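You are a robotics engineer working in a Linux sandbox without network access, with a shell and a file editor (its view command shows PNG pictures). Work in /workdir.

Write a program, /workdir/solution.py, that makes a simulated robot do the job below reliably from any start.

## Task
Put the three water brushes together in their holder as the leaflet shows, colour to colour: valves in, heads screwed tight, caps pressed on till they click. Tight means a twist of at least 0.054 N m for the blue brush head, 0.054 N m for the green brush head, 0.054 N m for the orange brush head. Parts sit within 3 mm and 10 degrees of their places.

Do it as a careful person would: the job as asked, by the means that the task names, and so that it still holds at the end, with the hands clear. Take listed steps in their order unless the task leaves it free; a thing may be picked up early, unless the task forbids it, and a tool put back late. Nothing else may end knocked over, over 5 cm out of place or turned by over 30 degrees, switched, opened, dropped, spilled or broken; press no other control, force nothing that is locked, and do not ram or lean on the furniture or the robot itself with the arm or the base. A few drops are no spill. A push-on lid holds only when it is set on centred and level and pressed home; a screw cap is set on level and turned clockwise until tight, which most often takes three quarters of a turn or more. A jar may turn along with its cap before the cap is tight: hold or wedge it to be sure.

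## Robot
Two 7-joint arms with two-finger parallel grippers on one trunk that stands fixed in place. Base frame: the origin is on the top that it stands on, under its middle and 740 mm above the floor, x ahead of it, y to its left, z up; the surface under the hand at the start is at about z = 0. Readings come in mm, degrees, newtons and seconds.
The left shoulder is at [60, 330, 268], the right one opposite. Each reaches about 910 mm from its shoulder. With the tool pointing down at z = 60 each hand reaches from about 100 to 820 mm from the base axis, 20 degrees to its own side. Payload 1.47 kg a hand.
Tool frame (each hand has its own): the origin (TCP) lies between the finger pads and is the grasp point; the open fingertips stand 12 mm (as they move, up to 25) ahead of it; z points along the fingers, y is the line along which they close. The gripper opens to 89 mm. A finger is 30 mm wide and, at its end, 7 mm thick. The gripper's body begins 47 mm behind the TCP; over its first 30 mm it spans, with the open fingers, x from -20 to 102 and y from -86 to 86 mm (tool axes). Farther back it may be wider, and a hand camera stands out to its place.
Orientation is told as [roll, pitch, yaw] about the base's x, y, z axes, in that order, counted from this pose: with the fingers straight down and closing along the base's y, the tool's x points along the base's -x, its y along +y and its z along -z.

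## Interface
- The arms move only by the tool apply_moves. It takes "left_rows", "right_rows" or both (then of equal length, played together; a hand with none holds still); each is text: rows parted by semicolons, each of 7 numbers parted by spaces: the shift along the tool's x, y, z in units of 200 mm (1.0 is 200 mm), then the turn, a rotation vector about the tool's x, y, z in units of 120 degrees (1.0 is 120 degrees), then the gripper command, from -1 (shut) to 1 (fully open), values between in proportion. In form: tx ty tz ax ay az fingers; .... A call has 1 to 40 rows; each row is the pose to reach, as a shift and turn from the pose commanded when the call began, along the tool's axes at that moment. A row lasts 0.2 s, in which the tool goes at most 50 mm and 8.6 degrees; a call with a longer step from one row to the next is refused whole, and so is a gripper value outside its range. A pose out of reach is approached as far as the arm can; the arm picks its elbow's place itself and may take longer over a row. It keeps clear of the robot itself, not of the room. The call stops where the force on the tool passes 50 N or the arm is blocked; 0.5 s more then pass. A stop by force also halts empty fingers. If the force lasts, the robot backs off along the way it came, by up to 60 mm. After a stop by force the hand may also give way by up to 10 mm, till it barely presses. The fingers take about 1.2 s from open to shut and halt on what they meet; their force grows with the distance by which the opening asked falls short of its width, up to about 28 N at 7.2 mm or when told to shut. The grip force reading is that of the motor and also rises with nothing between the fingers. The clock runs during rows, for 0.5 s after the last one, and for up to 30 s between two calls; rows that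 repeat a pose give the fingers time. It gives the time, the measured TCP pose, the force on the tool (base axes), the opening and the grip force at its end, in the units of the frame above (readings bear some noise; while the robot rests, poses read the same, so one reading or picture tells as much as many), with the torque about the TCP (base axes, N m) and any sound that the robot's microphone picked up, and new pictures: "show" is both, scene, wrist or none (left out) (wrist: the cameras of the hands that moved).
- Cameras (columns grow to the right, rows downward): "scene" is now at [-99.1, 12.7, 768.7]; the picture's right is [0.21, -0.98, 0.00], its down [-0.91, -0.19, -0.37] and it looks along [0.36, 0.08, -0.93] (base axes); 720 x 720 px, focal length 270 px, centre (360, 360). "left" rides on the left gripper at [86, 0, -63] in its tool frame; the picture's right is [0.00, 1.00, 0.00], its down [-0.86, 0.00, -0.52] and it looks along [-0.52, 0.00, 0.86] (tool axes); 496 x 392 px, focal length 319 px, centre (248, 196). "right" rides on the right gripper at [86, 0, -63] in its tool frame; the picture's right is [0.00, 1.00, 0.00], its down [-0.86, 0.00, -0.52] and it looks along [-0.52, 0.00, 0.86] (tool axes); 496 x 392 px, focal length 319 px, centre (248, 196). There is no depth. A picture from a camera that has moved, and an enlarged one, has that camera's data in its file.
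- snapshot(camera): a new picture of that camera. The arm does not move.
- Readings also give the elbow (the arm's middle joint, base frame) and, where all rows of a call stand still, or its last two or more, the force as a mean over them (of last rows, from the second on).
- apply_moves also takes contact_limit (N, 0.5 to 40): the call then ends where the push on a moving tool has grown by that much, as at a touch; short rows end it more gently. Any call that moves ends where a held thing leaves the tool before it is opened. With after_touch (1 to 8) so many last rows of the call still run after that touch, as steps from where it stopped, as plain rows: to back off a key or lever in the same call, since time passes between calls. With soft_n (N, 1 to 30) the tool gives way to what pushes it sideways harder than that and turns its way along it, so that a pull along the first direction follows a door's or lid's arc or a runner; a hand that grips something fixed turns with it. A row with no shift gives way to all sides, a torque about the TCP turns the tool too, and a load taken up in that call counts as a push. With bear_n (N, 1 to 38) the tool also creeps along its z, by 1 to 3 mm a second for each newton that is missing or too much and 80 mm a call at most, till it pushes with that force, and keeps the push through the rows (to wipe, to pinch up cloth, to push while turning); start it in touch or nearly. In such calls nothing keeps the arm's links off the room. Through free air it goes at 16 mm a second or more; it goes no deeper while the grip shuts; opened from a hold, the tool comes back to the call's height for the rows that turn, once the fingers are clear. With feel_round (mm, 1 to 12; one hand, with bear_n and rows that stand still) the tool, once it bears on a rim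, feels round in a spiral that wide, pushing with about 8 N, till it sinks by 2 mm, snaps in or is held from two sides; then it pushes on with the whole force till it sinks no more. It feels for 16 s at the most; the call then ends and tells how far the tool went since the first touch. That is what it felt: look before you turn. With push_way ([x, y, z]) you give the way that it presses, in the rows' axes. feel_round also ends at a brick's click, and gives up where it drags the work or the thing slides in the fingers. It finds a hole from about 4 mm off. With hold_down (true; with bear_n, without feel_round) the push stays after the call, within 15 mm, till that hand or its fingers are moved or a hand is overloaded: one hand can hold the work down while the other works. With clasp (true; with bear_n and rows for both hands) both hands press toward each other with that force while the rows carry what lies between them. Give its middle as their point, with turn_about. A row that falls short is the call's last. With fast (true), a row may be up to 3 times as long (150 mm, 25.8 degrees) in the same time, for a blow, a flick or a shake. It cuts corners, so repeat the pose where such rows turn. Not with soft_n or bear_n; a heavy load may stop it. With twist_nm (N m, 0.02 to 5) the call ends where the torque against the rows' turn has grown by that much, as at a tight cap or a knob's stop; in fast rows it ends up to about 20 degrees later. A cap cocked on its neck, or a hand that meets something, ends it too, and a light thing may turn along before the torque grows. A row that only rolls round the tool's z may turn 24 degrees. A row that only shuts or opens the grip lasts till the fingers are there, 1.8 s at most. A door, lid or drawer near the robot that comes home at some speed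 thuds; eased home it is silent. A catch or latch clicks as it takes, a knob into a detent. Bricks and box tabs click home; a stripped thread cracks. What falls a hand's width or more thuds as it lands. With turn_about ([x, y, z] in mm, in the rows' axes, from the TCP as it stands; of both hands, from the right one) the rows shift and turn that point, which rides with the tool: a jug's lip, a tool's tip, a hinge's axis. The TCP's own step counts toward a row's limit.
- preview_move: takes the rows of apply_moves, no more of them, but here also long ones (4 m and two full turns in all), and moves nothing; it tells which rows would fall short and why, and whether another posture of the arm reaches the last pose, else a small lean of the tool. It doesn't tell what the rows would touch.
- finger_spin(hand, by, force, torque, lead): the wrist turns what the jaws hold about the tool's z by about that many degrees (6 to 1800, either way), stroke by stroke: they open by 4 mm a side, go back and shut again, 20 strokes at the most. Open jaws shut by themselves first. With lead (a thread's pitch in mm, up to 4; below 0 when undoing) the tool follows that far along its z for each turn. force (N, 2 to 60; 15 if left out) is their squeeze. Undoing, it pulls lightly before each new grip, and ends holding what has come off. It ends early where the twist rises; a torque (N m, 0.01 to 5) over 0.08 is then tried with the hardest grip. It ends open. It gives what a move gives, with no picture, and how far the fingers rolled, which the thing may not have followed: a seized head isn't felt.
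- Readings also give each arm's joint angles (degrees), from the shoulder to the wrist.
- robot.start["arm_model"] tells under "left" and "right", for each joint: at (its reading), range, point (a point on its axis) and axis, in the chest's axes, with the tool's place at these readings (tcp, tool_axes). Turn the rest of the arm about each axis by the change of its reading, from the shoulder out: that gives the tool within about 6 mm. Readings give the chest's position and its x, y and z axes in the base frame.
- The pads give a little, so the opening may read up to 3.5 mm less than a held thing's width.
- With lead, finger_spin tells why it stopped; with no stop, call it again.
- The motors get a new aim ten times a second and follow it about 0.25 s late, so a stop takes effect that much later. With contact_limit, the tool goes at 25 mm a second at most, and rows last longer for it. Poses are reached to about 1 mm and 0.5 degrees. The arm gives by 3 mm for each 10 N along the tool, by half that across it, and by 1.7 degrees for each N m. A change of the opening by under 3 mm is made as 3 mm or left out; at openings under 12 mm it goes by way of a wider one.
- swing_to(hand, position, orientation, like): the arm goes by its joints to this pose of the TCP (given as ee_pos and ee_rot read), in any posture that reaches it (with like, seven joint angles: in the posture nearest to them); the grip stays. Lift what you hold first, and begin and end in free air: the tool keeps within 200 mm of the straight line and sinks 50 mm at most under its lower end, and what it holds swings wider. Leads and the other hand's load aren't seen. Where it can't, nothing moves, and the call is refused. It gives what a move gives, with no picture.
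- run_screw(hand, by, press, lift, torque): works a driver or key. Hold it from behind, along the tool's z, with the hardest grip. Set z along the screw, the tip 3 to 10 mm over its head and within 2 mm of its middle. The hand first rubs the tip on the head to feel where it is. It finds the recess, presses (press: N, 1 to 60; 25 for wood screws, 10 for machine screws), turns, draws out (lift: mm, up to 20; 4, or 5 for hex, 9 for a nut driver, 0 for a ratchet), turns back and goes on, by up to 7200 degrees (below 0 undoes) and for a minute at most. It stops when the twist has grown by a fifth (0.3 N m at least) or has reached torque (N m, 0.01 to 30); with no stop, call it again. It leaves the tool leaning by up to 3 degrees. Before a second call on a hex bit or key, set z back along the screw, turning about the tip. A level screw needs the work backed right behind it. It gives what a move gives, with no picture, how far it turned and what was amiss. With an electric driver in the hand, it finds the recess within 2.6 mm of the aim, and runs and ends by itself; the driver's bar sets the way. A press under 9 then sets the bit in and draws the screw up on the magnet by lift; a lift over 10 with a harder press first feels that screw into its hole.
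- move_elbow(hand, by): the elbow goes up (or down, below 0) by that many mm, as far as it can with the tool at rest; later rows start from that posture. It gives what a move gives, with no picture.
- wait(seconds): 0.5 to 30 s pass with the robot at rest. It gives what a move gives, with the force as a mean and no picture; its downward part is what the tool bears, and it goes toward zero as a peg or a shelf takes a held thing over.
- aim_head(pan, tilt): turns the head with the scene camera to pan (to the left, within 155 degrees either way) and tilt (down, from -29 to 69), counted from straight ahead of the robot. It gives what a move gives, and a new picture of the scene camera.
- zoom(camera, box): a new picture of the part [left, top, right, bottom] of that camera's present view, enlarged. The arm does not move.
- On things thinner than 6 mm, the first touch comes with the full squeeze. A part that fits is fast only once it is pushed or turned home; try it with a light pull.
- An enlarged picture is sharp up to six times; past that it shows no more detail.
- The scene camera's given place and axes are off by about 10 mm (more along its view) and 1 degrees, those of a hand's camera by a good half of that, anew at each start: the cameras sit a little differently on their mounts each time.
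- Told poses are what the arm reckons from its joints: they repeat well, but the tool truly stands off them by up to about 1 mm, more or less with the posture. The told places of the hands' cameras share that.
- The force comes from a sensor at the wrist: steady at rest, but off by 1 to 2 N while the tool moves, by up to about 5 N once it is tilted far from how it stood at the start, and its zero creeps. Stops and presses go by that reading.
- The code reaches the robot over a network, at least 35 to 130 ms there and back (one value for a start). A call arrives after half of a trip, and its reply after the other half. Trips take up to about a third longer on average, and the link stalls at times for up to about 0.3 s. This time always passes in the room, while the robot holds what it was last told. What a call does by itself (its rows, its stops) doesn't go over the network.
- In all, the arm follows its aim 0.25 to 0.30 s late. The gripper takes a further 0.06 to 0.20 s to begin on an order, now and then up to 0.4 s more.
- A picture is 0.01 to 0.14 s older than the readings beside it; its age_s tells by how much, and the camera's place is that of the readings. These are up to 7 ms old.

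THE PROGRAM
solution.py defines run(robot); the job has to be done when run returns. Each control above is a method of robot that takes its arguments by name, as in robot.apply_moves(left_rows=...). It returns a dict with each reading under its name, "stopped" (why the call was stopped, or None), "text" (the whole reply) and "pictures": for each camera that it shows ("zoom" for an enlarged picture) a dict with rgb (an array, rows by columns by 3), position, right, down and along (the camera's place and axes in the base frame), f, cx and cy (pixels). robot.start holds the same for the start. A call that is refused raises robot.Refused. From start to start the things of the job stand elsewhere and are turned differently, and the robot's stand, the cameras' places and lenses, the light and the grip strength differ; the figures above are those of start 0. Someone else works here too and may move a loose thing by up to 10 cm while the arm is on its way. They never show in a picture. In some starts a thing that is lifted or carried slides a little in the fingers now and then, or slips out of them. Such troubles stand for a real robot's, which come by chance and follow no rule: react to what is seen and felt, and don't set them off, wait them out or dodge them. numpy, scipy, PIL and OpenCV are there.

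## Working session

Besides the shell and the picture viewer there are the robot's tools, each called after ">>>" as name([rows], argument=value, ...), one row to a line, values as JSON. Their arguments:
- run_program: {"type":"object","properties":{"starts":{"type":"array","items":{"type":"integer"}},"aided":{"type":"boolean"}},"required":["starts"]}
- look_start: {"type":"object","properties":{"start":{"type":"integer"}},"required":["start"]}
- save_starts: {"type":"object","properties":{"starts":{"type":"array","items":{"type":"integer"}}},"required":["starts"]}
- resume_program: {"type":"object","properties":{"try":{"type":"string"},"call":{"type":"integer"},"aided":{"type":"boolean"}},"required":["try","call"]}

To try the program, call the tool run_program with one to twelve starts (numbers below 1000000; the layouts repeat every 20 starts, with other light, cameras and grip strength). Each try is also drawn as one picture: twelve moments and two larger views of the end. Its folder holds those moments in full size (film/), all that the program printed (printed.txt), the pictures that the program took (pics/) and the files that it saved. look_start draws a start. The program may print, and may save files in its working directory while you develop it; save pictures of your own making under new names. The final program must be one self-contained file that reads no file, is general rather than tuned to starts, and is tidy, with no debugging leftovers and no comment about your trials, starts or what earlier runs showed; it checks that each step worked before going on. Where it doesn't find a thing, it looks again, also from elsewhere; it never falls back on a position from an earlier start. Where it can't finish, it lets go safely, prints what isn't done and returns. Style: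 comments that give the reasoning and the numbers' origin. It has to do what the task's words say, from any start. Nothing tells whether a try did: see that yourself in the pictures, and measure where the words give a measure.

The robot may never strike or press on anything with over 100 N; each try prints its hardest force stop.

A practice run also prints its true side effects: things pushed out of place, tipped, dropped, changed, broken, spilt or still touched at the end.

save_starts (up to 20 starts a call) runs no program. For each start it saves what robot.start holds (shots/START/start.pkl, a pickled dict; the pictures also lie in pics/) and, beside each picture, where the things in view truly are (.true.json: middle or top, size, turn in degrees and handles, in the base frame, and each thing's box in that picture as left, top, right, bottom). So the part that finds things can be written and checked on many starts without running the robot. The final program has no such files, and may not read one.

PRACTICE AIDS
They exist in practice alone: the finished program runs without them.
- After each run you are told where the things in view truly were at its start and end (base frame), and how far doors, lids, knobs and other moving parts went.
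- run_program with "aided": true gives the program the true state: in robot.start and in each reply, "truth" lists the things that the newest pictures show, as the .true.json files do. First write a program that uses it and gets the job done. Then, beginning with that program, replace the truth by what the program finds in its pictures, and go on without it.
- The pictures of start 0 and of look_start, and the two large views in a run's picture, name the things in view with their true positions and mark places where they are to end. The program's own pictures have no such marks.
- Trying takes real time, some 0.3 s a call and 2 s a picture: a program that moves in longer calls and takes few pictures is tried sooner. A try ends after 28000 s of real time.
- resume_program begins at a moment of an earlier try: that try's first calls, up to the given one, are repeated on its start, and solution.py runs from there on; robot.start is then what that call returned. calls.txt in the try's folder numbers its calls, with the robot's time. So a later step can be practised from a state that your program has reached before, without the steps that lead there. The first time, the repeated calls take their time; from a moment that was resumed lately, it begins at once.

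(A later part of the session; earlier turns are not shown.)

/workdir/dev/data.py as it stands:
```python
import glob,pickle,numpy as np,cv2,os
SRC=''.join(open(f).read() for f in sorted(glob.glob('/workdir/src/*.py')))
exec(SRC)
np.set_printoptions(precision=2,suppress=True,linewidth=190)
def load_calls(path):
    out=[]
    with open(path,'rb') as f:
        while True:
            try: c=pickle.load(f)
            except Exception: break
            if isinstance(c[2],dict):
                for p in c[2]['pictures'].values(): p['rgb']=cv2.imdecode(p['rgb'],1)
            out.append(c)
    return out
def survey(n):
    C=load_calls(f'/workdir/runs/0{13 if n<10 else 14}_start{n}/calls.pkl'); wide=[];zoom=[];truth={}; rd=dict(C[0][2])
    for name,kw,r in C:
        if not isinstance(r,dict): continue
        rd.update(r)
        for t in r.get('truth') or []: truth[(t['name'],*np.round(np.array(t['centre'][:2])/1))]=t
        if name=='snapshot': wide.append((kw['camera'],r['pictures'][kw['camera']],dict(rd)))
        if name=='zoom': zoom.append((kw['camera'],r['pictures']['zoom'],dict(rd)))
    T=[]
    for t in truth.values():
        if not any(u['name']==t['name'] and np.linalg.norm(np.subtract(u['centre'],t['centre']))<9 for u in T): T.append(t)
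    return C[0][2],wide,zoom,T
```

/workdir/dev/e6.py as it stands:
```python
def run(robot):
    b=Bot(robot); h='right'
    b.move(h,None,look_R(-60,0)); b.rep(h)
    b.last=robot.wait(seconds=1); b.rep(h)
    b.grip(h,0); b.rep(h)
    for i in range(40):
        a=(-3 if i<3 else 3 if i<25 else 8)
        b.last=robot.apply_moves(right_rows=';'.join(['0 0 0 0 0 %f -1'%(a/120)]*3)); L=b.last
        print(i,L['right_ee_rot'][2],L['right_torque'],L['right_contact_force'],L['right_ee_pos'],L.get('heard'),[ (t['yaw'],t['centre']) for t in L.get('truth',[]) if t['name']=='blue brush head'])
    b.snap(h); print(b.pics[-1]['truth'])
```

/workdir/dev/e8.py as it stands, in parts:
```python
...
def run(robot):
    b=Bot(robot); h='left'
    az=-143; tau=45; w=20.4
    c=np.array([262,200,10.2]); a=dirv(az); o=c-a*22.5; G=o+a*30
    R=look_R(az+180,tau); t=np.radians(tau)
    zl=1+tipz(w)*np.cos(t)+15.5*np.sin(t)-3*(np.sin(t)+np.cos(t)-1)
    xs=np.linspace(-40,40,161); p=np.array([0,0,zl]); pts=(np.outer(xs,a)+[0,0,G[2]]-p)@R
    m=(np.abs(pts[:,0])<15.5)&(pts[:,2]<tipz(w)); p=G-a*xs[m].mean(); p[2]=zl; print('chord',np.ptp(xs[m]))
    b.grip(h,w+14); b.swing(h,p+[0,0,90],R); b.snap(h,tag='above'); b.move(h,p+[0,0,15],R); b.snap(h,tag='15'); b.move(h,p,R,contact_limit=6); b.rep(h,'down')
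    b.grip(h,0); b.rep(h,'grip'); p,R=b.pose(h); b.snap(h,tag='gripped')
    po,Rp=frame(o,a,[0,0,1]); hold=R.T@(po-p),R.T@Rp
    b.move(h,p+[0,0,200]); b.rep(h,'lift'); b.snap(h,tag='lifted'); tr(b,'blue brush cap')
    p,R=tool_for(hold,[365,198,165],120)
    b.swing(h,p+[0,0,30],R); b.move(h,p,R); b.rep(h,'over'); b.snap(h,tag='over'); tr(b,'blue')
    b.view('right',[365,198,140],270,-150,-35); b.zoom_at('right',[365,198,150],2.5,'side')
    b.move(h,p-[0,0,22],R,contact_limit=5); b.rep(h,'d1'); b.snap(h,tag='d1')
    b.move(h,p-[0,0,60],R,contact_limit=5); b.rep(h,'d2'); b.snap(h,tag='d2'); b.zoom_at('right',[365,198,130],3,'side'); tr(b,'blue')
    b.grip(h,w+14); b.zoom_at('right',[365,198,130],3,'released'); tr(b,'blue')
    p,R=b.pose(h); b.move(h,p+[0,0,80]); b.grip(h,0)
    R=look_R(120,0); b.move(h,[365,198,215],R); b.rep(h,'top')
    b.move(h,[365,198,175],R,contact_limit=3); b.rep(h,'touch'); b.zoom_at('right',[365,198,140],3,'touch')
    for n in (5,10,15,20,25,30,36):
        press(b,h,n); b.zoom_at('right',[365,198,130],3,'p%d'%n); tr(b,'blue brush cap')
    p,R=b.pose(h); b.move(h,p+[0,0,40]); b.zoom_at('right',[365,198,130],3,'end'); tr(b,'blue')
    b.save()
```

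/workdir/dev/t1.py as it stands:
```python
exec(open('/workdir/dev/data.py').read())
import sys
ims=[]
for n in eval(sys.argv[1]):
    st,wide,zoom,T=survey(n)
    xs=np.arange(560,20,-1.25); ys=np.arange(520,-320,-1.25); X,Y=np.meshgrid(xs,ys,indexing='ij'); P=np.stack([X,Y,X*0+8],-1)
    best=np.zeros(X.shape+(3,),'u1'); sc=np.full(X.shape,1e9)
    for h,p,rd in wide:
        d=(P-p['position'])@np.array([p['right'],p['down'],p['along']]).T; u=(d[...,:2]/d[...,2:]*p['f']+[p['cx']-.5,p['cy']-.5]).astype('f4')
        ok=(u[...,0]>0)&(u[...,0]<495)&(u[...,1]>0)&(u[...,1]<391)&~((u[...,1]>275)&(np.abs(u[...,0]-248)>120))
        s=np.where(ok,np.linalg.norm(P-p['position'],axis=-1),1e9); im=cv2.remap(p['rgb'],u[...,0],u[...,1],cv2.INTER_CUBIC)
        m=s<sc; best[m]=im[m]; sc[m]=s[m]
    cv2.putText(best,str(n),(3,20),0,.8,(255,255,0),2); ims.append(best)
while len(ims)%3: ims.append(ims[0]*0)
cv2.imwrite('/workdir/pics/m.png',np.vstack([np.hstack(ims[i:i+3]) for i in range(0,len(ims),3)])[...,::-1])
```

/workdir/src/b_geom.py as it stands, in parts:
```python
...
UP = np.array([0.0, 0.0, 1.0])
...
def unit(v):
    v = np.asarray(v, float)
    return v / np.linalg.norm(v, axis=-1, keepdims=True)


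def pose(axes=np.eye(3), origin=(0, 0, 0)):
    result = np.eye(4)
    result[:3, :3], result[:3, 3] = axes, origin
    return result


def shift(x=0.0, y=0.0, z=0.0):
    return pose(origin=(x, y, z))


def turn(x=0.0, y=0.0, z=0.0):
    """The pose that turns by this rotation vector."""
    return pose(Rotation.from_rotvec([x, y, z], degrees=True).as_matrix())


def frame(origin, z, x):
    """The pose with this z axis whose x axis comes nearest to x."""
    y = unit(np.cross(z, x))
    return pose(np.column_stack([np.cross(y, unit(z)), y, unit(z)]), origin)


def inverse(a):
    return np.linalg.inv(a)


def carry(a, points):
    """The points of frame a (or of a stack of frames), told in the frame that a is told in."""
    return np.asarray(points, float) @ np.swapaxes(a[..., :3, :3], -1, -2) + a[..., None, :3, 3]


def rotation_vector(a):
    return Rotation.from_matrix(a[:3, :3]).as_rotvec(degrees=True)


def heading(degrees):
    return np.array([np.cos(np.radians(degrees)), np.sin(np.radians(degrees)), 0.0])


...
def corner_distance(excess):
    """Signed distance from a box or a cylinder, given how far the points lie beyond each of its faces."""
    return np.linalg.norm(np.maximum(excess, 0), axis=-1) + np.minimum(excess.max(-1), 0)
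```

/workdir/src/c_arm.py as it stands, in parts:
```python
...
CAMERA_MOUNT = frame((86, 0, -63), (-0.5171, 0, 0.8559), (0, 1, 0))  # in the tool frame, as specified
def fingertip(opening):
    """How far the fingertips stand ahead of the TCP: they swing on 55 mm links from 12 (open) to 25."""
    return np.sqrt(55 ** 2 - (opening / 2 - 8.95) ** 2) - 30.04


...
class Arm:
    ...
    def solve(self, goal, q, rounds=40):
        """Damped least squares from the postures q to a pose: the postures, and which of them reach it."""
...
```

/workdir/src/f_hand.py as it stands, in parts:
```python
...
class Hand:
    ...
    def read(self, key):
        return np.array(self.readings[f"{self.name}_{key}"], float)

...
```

View /workdir/pics/m.png

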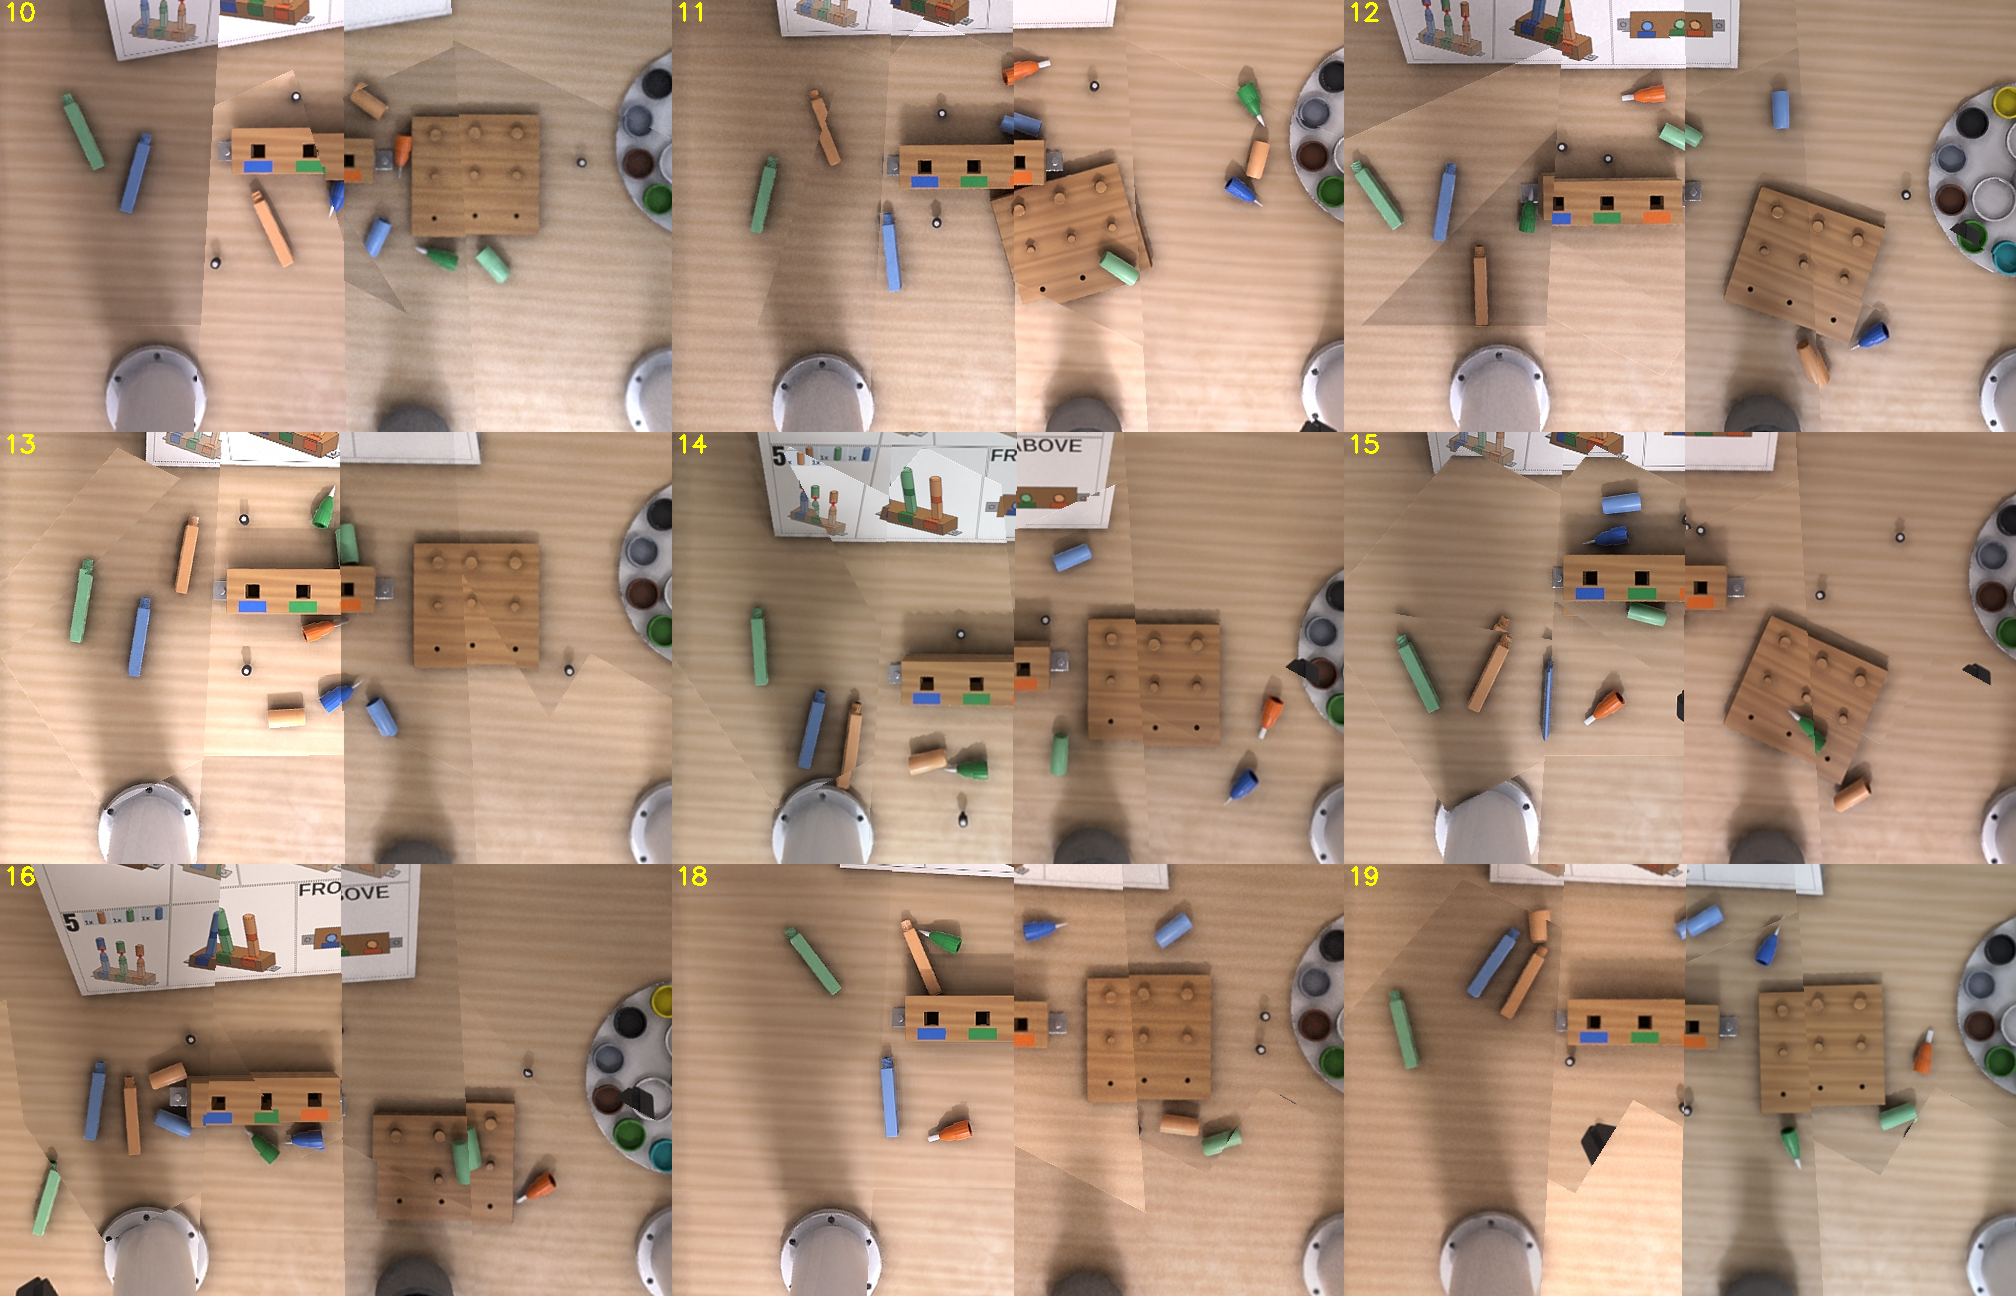

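```bash
cd /workdir
cat > src/e_shapes.py <<'EOF'

# ---------------------------------------------------------------------------------------------------
# The things of the job (sizes measured in enlarged pictures)
# ---------------------------------------------------------------------------------------------------

COLOURS = ("orange", "green", "blue")  # the sockets in the order of the holder's y axis
HOLDER_HALF, SOCKET_PITCH, SOCKET_DEPTH = np.array([25.5, 87.5, 19.75]), 58.0, 32.0
BOARD_HALF, PEG_PITCH, PEG_TOP = np.array([75.0, 80.0, 7.0]), 52.0, 23.0


def ring(radius, z, sides=32):
    """The corners of a regular polygon; a square's radius is taken to its faces."""
    angles = (np.arange(sides) + 0.5) * 2 * np.pi / sides
    radius = radius / np.cos(np.pi / sides) if sides == 4 else radius
    return np.column_stack([radius * np.cos(angles), radius * np.sin(angles), np.full(sides, z)])


def box_corners(half):
    return np.array(list(itertools.product((-1, 1), repeat=3))) * half


class Shape:
    """A part, with z along its axis from the end that goes in first, as convex pieces of one colour each.

    A piece is (colour, number of sides, [(z, radius), ...]). A mark is a flat disc on top: (colour, z, radius).
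    """

    def __init__(self, pieces, grip, mark=None):
        self.profiles = [np.array(profile, float) for _, _, profile in pieces]
        self.pieces = [(colour, np.vstack([ring(r, z, sides) for z, r in profile]))
                       for colour, sides, profile in pieces]
        self.mark = mark and (mark[0], ring(mark[2], mark[1]))
        self.colour, self.square = pieces[0][0], pieces[0][1] == 4
        self.grip = grip  # the stretch of the axis over which the part has its full, even width
        self.length = max(p[:, 0].max() for p in self.profiles)
        self.radius = max(p[:, 1].max() for p in self.profiles)
        self.outline = np.vstack(sorted(self.profiles, key=lambda p: p[0, 0]))
        self.balls = np.array([(0, 0, z, self.radius_at(z)) for z in np.linspace(4, self.length - 4, 9)])

    def radius_at(self, z):
        return np.interp(z, *self.outline.T)


def shape_of(kind, colour):
    if kind == "barrel":
        return Shape([("pale " + colour, 4, [(0, 7.5), (85, 7.5)]),
                      ("pale " + colour, 32, [(85, 6), (97, 6)])], grip=(0, 85))
    if kind == "valve":
        return Shape([("black", 32, [(9, 6), (17, 6), (18, 5)]), ("black", 32, [(0, 2.5), (1, 3), (9, 3)])],
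                     grip=(9, 18), mark=("white", 18, 2.5))
    if kind == "head":
        return Shape([("deep " + colour, 32, [(0, 10), (17, 10)]),
                      ("deep " + colour, 32, [(17, 8), (25, 8), (40, 3.5)]),
                      ("white", 32, [(40, 2.5), (55, 1)])], grip=(0, 17))
    return Shape([("pale " + colour, 32, [(0, 10.2), (43, 10.2), (45, 8.4)])], grip=(0, 43))


class Part:
    def __init__(self, kind, colour):
        self.kind, self.colour, self.shape = kind, colour, shape_of(kind, colour)
        self.pose = None  # None while it is not known where it is
        self.seated = False

    def __str__(self):
        return f"valve of the {self.colour} brush" if self.kind == "valve" else f"{self.colour} {self.kind}"

    @property
    def middle(self):
        return carry(self.pose, [(0, 0, self.shape.length / 2)])[0]

    def distance(self, points):
        local = (points - self.pose[:3, 3]) @ self.pose[:3, :3]
        z, half = local[..., 2], self.shape.length / 2
        out = np.abs(local[..., :2]).max(-1) if self.shape.square else np.linalg.norm(local[..., :2], axis=-1)
        return corner_distance(np.stack([out - self.shape.radius_at(z), np.abs(z - half) - half], -1))

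EOF
git mv 2>/dev/null; mv src/f_hand.py src/h_hand.py
cat > src/f_picture.py <<'EOF'

# ---------------------------------------------------------------------------------------------------
# Pictures, and fitting a known shape to them
# ---------------------------------------------------------------------------------------------------

class Picture:
    def __init__(self, data, hand):
        self.hand, self.rgb = hand, np.asarray(data["rgb"], np.float32)
        self.told = frame(data["position"], data["along"], data["right"])
        self.focal, self.centre = data["f"], np.array([data["cx"], data["cy"]]) - 0.5
        self.size = np.array(self.rgb.shape[1::-1])
        self.opening = hand.opening
        self.likenesses = {}

    @property
    def camera(self):
        return self.told @ self.hand.camera_error

    def project(self, points):
        camera = self.camera
        seen = (points - camera[:3, 3]) @ camera[:3, :3]
        return seen[..., :2] / np.maximum(seen[..., 2:], 1) * self.focal + self.centre

    def sample(self, image, pixels):
        pixels = pixels.astype(np.float32)
        return cv2.remap(image, pixels[..., 0], pixels[..., 1], cv2.INTER_LINEAR, borderMode=cv2.BORDER_REPLICATE)

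    def inside(self, pixels, border=2):
        return ((pixels > border) & (pixels < self.size - 1 - border)).all(-1)

    def edges(self, pixels, normals, reach, colour):
        """Search along the outward normals for the place where a colour ends: its offset and how sure it is.

        The colour says which edge is meant; the sharpest change of the raw picture nearby says where it lies.
        """
        pitch = max(0.25, reach / 24)
        steps = np.arange(-reach - 4, reach + 4, pitch)
        lines = pixels[:, None] + normals[:, None] * steps[:, None]
        side = normals[:, None, ::-1] * (1, -1)

        def slope(image, width):
            along = np.mean([self.sample(image, lines + k * side) for k in (-1, 0, 1)], 0)
            return ndimage.gaussian_filter1d(along, width / pitch, axis=1, order=1, mode="nearest") * width / pitch

        ending = -slope(self.likeness(colour), max(1.5, reach / 5)) * 2.5
        change = np.linalg.norm(slope(np.sqrt(self.rgb), max(0.7, pitch)), axis=-1)
        score = np.maximum(ending, 0) ** 0.7 * np.minimum(change, 0.1 + 0.5 * change) * (np.abs(steps) <= reach)
        rows, best = np.arange(len(pixels)), np.clip(score.argmax(1), 1, len(steps) - 2)
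        if reach < 6:
            near = np.abs(steps - steps[best, None]) <= 1
            best, score = np.clip((change * near).argmax(1), 1, len(steps) - 2), change
        a, b, c = (score[rows, best + k] for k in (-1, 0, 1))
        offsets = steps[best] + pitch * np.clip((a - c) / (2 * (a - 2 * b + c) - 1e-9), -1, 1)
        return offsets, np.clip(ending[rows, best] / 0.3, 0, 1) * np.clip(change[rows, best] / 0.12, 0, 1)

    def likeness(self, colour):
        if colour not in self.likenesses:
            self.likenesses[colour] = likeness(self.rgb, colour, self.hand.table_colour)
        return self.likenesses[colour]


def silhouette(pieces, place, picture):
    """Points along the outline of each convex piece, with its outward normals in the picture."""
    hulls, result = [], []
    for _, corners in pieces:
        pixels = picture.project(carry(place, corners)).astype(np.float32)
        order = cv2.convexHull(pixels, returnPoints=False)[:, 0]
        hulls.append((corners[np.r_[order, order[0]]], pixels[np.r_[order, order[0]]]))
    for index, (corners, pixels) in enumerate(hulls):
        sides = np.diff(pixels, axis=0)
        run = np.r_[0, np.cumsum(np.linalg.norm(sides, axis=1))]
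        count = int(np.clip(run[-1] / 4, 12, 110))
        at = (np.arange(count) + 0.5) * run[-1] / count
        points = np.column_stack([np.interp(at, run, c) for c in corners.T])
        normals = unit(sides[np.searchsorted(run, at) - 1, ::-1] * (1, -1))
        beyond = picture.project(carry(place, points)) + 1.5 * normals
        free = np.ones(count, bool)
        for other, (_, hull) in enumerate(hulls):
            if other != index:
                outward = np.diff(hull, axis=0)[:, ::-1] * (1, -1)
                free &= (((beyond[:, None] - hull[:-1]) * outward).sum(-1) > 0).any(1)
        result.append((pieces[index][0], points[free], normals[free]))
    return result


def nudged(place, change):
    return place @ shift(*change[:3]) @ turn(*change[3:])


def fit(outline, start, pictures, spread, reaches, hidden=None):
    """Move a model from its start pose till its outline lies on the edges in the pictures.

    outline(pose, picture) lists (colour, points, normals); spread says how far (mm along, degrees about the
    model's axes) the start may be off; each reach (mm) is one round of searching for the edges.
    Gives the pose, and the share of the outline that lies on an edge.
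    """
    change, spread, support = np.zeros(6), np.asarray(spread, float), 0.0
    for reach in reaches:
        place, terms = nudged(start, change), []
        for picture in pictures:
            for colour, points, normals in outline(place, picture):
                spots = carry(place, points)
                pixels = picture.project(spots)
                keep = picture.inside(pixels)
                if hidden is not None:
                    keep &= ~hidden(spots, picture)
                if keep.sum() < 2:
                    continue
                points, normals, pixels = points[keep], normals[keep], pixels[keep]
                scale = picture.focal / np.linalg.norm(spots.mean(0) - picture.camera[:3, 3])
                offsets, sure = picture.edges(pixels, normals, max(2.0, reach * scale), colour)
                slopes = [((picture.project(carry(nudged(start, change + 0.01 * e), points)) - pixels)
                           * normals).sum(1) / 0.01 for e in np.eye(6)]
                terms.append(np.column_stack([*slopes, offsets, np.full(len(sure), 0.6), sure * scale]) / scale)
        if not terms:
            return start, 0.0
        terms = np.vstack(terms)
        slopes, offsets, sure = terms[:, :6], terms[:, 6], terms[:, 8]
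        # Neighbouring edge points err together, so each counts as a rough measurement only.
        noise, step = np.maximum(reach / 4, terms[:, 7]), np.zeros(6)
        for _ in range(8):
            weights = sure / (1 + ((offsets - slopes @ step) / noise) ** 2) / (2.5 * noise) ** 2
            step = np.linalg.solve(slopes.T @ (weights[:, None] * slopes) + np.diag(spread ** -2),
                                   slopes.T @ (weights * offsets) - change / spread ** 2)
        change += step
        support = np.mean(sure / (1 + ((offsets - slopes @ step) / (1.5 * noise)) ** 4))
    return nudged(start, change), support


def calibrate(hand, pictures):
    """Find how the camera sits on its mount from the open fingers, whose place in the tool frame is known."""
    y, tip = pictures[0].opening / 2, fingertip(pictures[0].opening)
    # The edges that stand against the background: the pad's end, its two long sides, the end's near side.
    edges = [((10, y, tip - 0.56), (-10, y, tip - 0.56), 12), ((-14.8, y, tip - 6), (-14.8, y, tip - 22), 12),
             ((16.1, y + 6.46, tip - 17), (16.1, y + 6.46, tip - 5), 12),
             ((15.1, y + 6, tip - 1.19), (15.1, y + 3, tip - 1.19), 3)]
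    lines = [(carry(inverse(CAMERA_MOUNT), np.linspace(a, b, n) * (1, side, 1)), side)
             for a, b, n in edges for side in (-1, 1)]

    def outline(place, picture):
        normals = [np.tile(side * unit(np.diff(picture.project(carry(place, p[:2])), axis=0)[0, ::-1] * (-1, 1)),
                           (len(p), 1)) for p, side in lines]
        return [("finger", np.vstack([p for p, _ in lines]), np.vstack(normals))]

    # The fingers stand still in all pictures, while the background averages out.
    hand.camera_error = np.eye(4)
    still = Picture(dict(rgb=np.mean([p.rgb for p in pictures], 0), position=(0, 0, 0), along=UP, right=(1, 0, 0),
                         f=pictures[0].focal, cx=pictures[0].centre[0] + 0.5, cy=pictures[0].centre[1] + 0.5), hand)
    place, support = fit(outline, np.eye(4), [still], (5, 5, 8, 0.5, 0.5, 0.5), (14, 10, 6, 3, 1.5, 0.8, 0.6, 0.6))
    hand.camera_error = inverse(place)
    return support

EOF
cat > src/g_see.py <<'EOF'
def likeness(rgb, colour, table):
    if colour=="finger": return np.clip((105-rgb.mean(-1))/45,0,1)
EOF
cat >> dev/data.py <<'EOF'
class FakeHand:
    def __init__(s,name): s.name=name; s.camera_error=np.eye(4); s.table_colour=None; s.opening=88.8
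def pictures_of(n):
    st,wide,zoom,T=survey(n); H={h:FakeHand(h) for h in('left','right')}
    W=[Picture(p,H[h]) for h,p,rd in wide]; Z=[Picture(p,H[h]) for h,p,rd in zoom]
    S=[calibrate(H[h],[p for p in W if p.hand is H[h]]) for h in H]
    return st,H,W,Z,T,S
EOF
cat > dev/t2.py <<'EOF'
exec(open('/workdir/dev/data.py').read())
for n in range(20):
    st,H,W,Z,T,S=pictures_of(n)
    print(n,np.array(S),*[np.r_[h.camera_error[:3,3],rotation_vector(h.camera_error)] for h in H.values()])
EOF
python dev/t2.py
```

```text
0 [1. 1.] [-1.48 -0.72 13.59  0.07 -0.08 -0.16] [-3.71 -0.74  3.03  0.12 -0.14  0.11]
1 [1. 1.] [-2.4   0.98  3.41  0.08 -0.04  0.1 ] [ -2.99   5.69 -12.85  -0.07  -0.16   0.45]
2 [1. 1.] [-2.    5.61 13.31 -0.06  0.01  0.12] [ 0.05  1.61 -3.59 -0.02 -0.22 -0.36]
3 [1.   0.97] [ 1.6  -0.56 -2.95  0.03 -0.15 -0.19] [ 7.02  0.18 -3.92  0.05 -0.17 -0.78]
4 [0.98 1.  ] [-4.21 -6.39 -2.36  0.1   0.12 -0.03] [-3.98  0.28 -7.08 -0.02 -0.14  0.27]
5 [0.96 0.97] [ 0.62 -4.65 -8.5   0.11  0.27  0.03] [-1.97 -6.37 -0.64  0.13  0.09  0.3 ]
6 [0.96 1.  ] [-2.68 -1.68 -0.38  0.17 -0.07  0.03] [ 6.98  5.81  6.99 -0.08  0.17  0.12]
7 [1.   0.99] [-2.16 -1.7   5.75  0.17  0.    0.14] [ 0.11  2.57 -9.61 -0.1   0.27 -0.04]
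8 [1. 1.] [-2.55  5.68 -1.19 -0.03  0.13  0.39] [ 0.54  4.08 -6.45 -0.05 -0.03  0.4 ]
9 [0.98 0.98] [ 1.82  0.91 -0.83 -0.07 -0.28 -0.94] [-1.93 -4.68  4.82  0.23 -0.14  0.18]
10 [1.   0.98] [-3.72 -0.58 13.02  0.05 -0.12  0.24] [ 1.93 -0.15 -6.99  0.07 -0.04 -0.3 ]
11 [1. 1.] [ 6.48 -0.1  -8.62 -0.    0.37  0.45] [ 3.53  6.62 -3.85 -0.12 -0.05  0.11]
12 [1. 1.] [-1.59  0.04 -2.29 -0.    0.05  0.6 ] [-1.48  1.37 -5.19 -0.12 -0.42 -0.49]
13 [0.99 1.  ] [ 2.92  1.32  3.75 -0.07 -0.07 -0.56] [ 1.67 -0.81  9.44  0.09 -0.04 -0.07]
14 [1.   0.99] [ 7.64 -3.07 -6.    0.04  0.14 -0.41] [-3.25  2.97 -0.38 -0.05 -0.36 -0.14]
15 [1. 1.] [ 0.52  7.73 16.05 -0.22  0.13  0.35] [-7.06  0.52 -6.29  0.01 -0.41 -0.17]
16 [1. 1.] [-5.8   6.46 -3.99 -0.08 -0.02  0.16] [-3.07  4.95  4.58 -0.18 -0.15  0.02]
17 [1.   0.98] [-3.   -4.36  0.68  0.08 -0.11  0.11] [-0.59 -0.4   0.05  0.01  0.06  0.73]
18 [0.99 0.99] [-1.9  -2.03  8.96  0.1  -0.18  0.1 ] [ 5.45  0.07  8.91  0.07 -0.12 -0.1 ]
19 [0.98 0.99] [ 3.4   6.55  6.66  0.02  0.2  -0.03] [-0.16 -3.53 -4.3   0.12  0.15 -0.  ]
```

```bash
cd /workdir && cat > dev/t3.py <<'EOF'
exec(open('/workdir/dev/data.py').read())
D={}
def chroma(rgb): l=np.log(rgb+6); return np.stack([l[...,0]-l[...,1],l[...,2]-l[...,1],l.mean(-1)],-1)
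g=np.stack(np.meshgrid(np.arange(80,400,8.),np.arange(-250,470,8.),[0.]),-1).reshape(-1,1,3)
for n in range(20):
    st,H,W,Z,T,S=pictures_of(n)
    for h in H.values():
        m=[chroma(p.sample(p.rgb,p.project(g))[p.inside(p.project(g))]) for p in W if p.hand is h]
        h.table_colour=np.median(np.vstack(m),0)
        if n<4: print(n,h.table_colour,[np.median(x,0) for x in m])
    for p in W:
        ref=p.hand.table_colour.copy(); ref[2]=np.median(chroma(p.sample(p.rgb,p.project(g))[p.inside(p.project(g))])[:,2])
        def add(k,P):
            u=p.project(np.array(P).reshape(-1,1,3)); ok=p.inside(u)&~((u[...,1]>265)&(np.abs(u[...,0]-248)>110))
            D.setdefault(k,[]).append(chroma(p.sample(p.rgb,u)[ok])-ref)
        add('table',[(x,y,0) for x in range(130,390,30) for y in range(380,480,30)]+[(x,y,0) for x in(20,50,80) for y in range(-220,230,40) if abs(y)>90])
        for t in T:
            c=np.array(t['centre']); a=heading(t['yaw']+90); b=heading(t['yaw']); nm=t['name']
            if 'barrel' in nm: add(nm,[c+a*s+b*k for s in range(-30,31,10) for k in(-3,0,3)])
            if 'cap' in nm: add(nm,[c+a*s+b*k for s in(-10,0,10) for k in(-5,-2,2,5)])
            if 'head' in nm: add(nm,[c+a*s+b*k for s in(-4,0,4) for k in(-3,0,3)])
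            if 'valve' in nm: add(nm,[c+(0,0,4)])
            if 'board' in nm: add(nm,[c+a*s+b*k+(0,0,3) for s in(-60,-25,25,60) for k in(-65,-25,25,65)])
            if nm=='water brush leaflet': add(nm,[(c*[1,1,0])-a*np.sign(a[0])*85+b*k+(0,0,20) for k in range(-180,181,30)])
D={k:np.vstack(v) for k,v in D.items()}
im=np.full((900,1300,3),255,'u1')
col={'table':(150,150,0),'peg board':(90,50,0),'flow valve':(0,0,0),'water brush leaflet':(160,160,160),'blue brush barrel':(0,200,255),'blue brush cap':(100,130,255),'blue brush head':(0,0,180),'green brush barrel':(0,255,0),'green brush cap':(100,200,130),'green brush head':(0,100,0),'orange brush barrel':(255,160,0),'orange brush cap':(255,0,255),'orange brush head':(220,0,0)}
for k,v in D.items():
    print(k,len(v),*[np.percentile(v[:,i],[5,50,95]) for i in range(3)])
    for q in v[::max(1,len(v)//700)]: cv2.circle(im,(int(750+q[0]*550),int(520-q[1]*480)),1,col[k],-1)
for x in np.arange(-1.2,1,.2): cv2.putText(im,'%.1f'%x,(int(750+x*550),890),0,.5,(0,0,0)); cv2.putText(im,'%.1f'%x,(0,int(520-x*480)),0,.5,(0,0,0))
cv2.imwrite('/workdir/pics/m.png',im[...,::-1])
EOF
python dev/t3.py
```

```text
0 [ 0.14 -0.13  4.86] [array([ 0.15, -0.13,  4.91], dtype=float32), array([ 0.14, -0.12,  4.84], dtype=float32), array([ 0.15, -0.14,  4.87], dtype=float32), array([ 0.14, -0.13,  4.86], dtype=float32)]
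0 [ 0.16 -0.16  4.7 ] [array([ 0.17, -0.18,  4.68], dtype=float32), array([ 0.15, -0.16,  4.71], dtype=float32), array([ 0.16, -0.17,  4.61], dtype=float32), array([ 0.15, -0.16,  4.75], dtype=float32)]
1 [ 0.16 -0.16  4.92] [array([ 0.16, -0.17,  4.85], dtype=float32), array([ 0.15, -0.15,  5.02], dtype=float32), array([ 0.16, -0.18,  4.83], dtype=float32), array([ 0.16, -0.17,  4.94], dtype=float32)]
1 [ 0.17 -0.18  4.84] [array([ 0.19, -0.2 ,  4.87], dtype=float32), array([ 0.16, -0.18,  4.89], dtype=float32), array([ 0.18, -0.2 ,  4.72], dtype=float32), array([ 0.16, -0.17,  4.85], dtype=float32)]
2 [ 0.23 -0.23  5.02] [array([ 0.24, -0.25,  4.98], dtype=float32), array([ 0.23, -0.22,  5.06], dtype=float32), array([ 0.25, -0.26,  4.95], dtype=float32), array([ 0.23, -0.23,  5.12], dtype=float32)]
2 [ 0.22 -0.22  5.  ] [array([ 0.24, -0.24,  4.84], dtype=float32), array([ 0.22, -0.22,  5.09], dtype=float32), array([ 0.22, -0.22,  4.84], dtype=float32), array([ 0.22, -0.21,  5.07], dtype=float32)]
3 [ 0.18 -0.23  4.87] [array([ 0.19, -0.24,  4.86], dtype=float32), array([ 0.18, -0.22,  4.92], dtype=float32), array([ 0.19, -0.24,  4.8 ], dtype=float32), array([ 0.18, -0.22,  4.92], dtype=float32)]
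3 [ 0.21 -0.23  4.78] [array([ 0.23, -0.24,  4.72], dtype=float32), array([ 0.21, -0.22,  4.86], dtype=float32), array([ 0.23, -0.24,  4.66], dtype=float32), array([ 0.2 , -0.22,  4.88], dtype=float32)]
table 3653 [-0.08 -0.01  0.03] [-0.05  0.    0.08] [-0.29  0.13  0.41]
blue brush barrel 1864 [-0.42 -0.39 -0.34] [0.44 0.48 0.51] [-0.28 -0.01  0.28]
flow valve 269 [-0.16 -0.14 -0.03] [0.12 0.18 0.21] [-1.3   0.21  0.5 ]
blue brush head 673 [-0.68 -0.57 -0.35] [0.62 0.77 0.82] [-0.84 -0.38  0.01]
green brush head 716 [-0.96 -0.83 -0.53] [-0.41 -0.34 -0.15] [-0.92 -0.53 -0.11]
green brush cap 931 [-0.51 -0.47 -0.41] [-0.11 -0.05  0.02] [-0.44  0.03  0.36]
orange brush head 730 [0.34 0.52 0.58] [-0.69 -0.49 -0.15] [-0.7  -0.33  0.1 ]
orange brush cap 1019 [0.02 0.14 0.21] [-0.19 -0.15 -0.03] [-0.3   0.1   0.38]
water brush leaflet 907 [-0.17 -0.14  0.11] [-0.05  0.18  0.2 ] [-0.39  0.53  0.68]
peg board 1402 [0.07 0.12 0.15] [-0.2  -0.15 -0.07] [-0.35 -0.11  0.07]
green brush barrel 1359 [-0.5  -0.48 -0.43] [-0.09 -0.06 -0.01] [-0.34 -0.08  0.19]
orange brush barrel 2086 [0.12 0.15 0.18] [-0.19 -0.15 -0.11] [-0.17  0.09  0.28]
blue brush cap 994 [-0.42 -0.38 -0.3 ] [0.4  0.48 0.51] [-0.52  0.08  0.37]
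```

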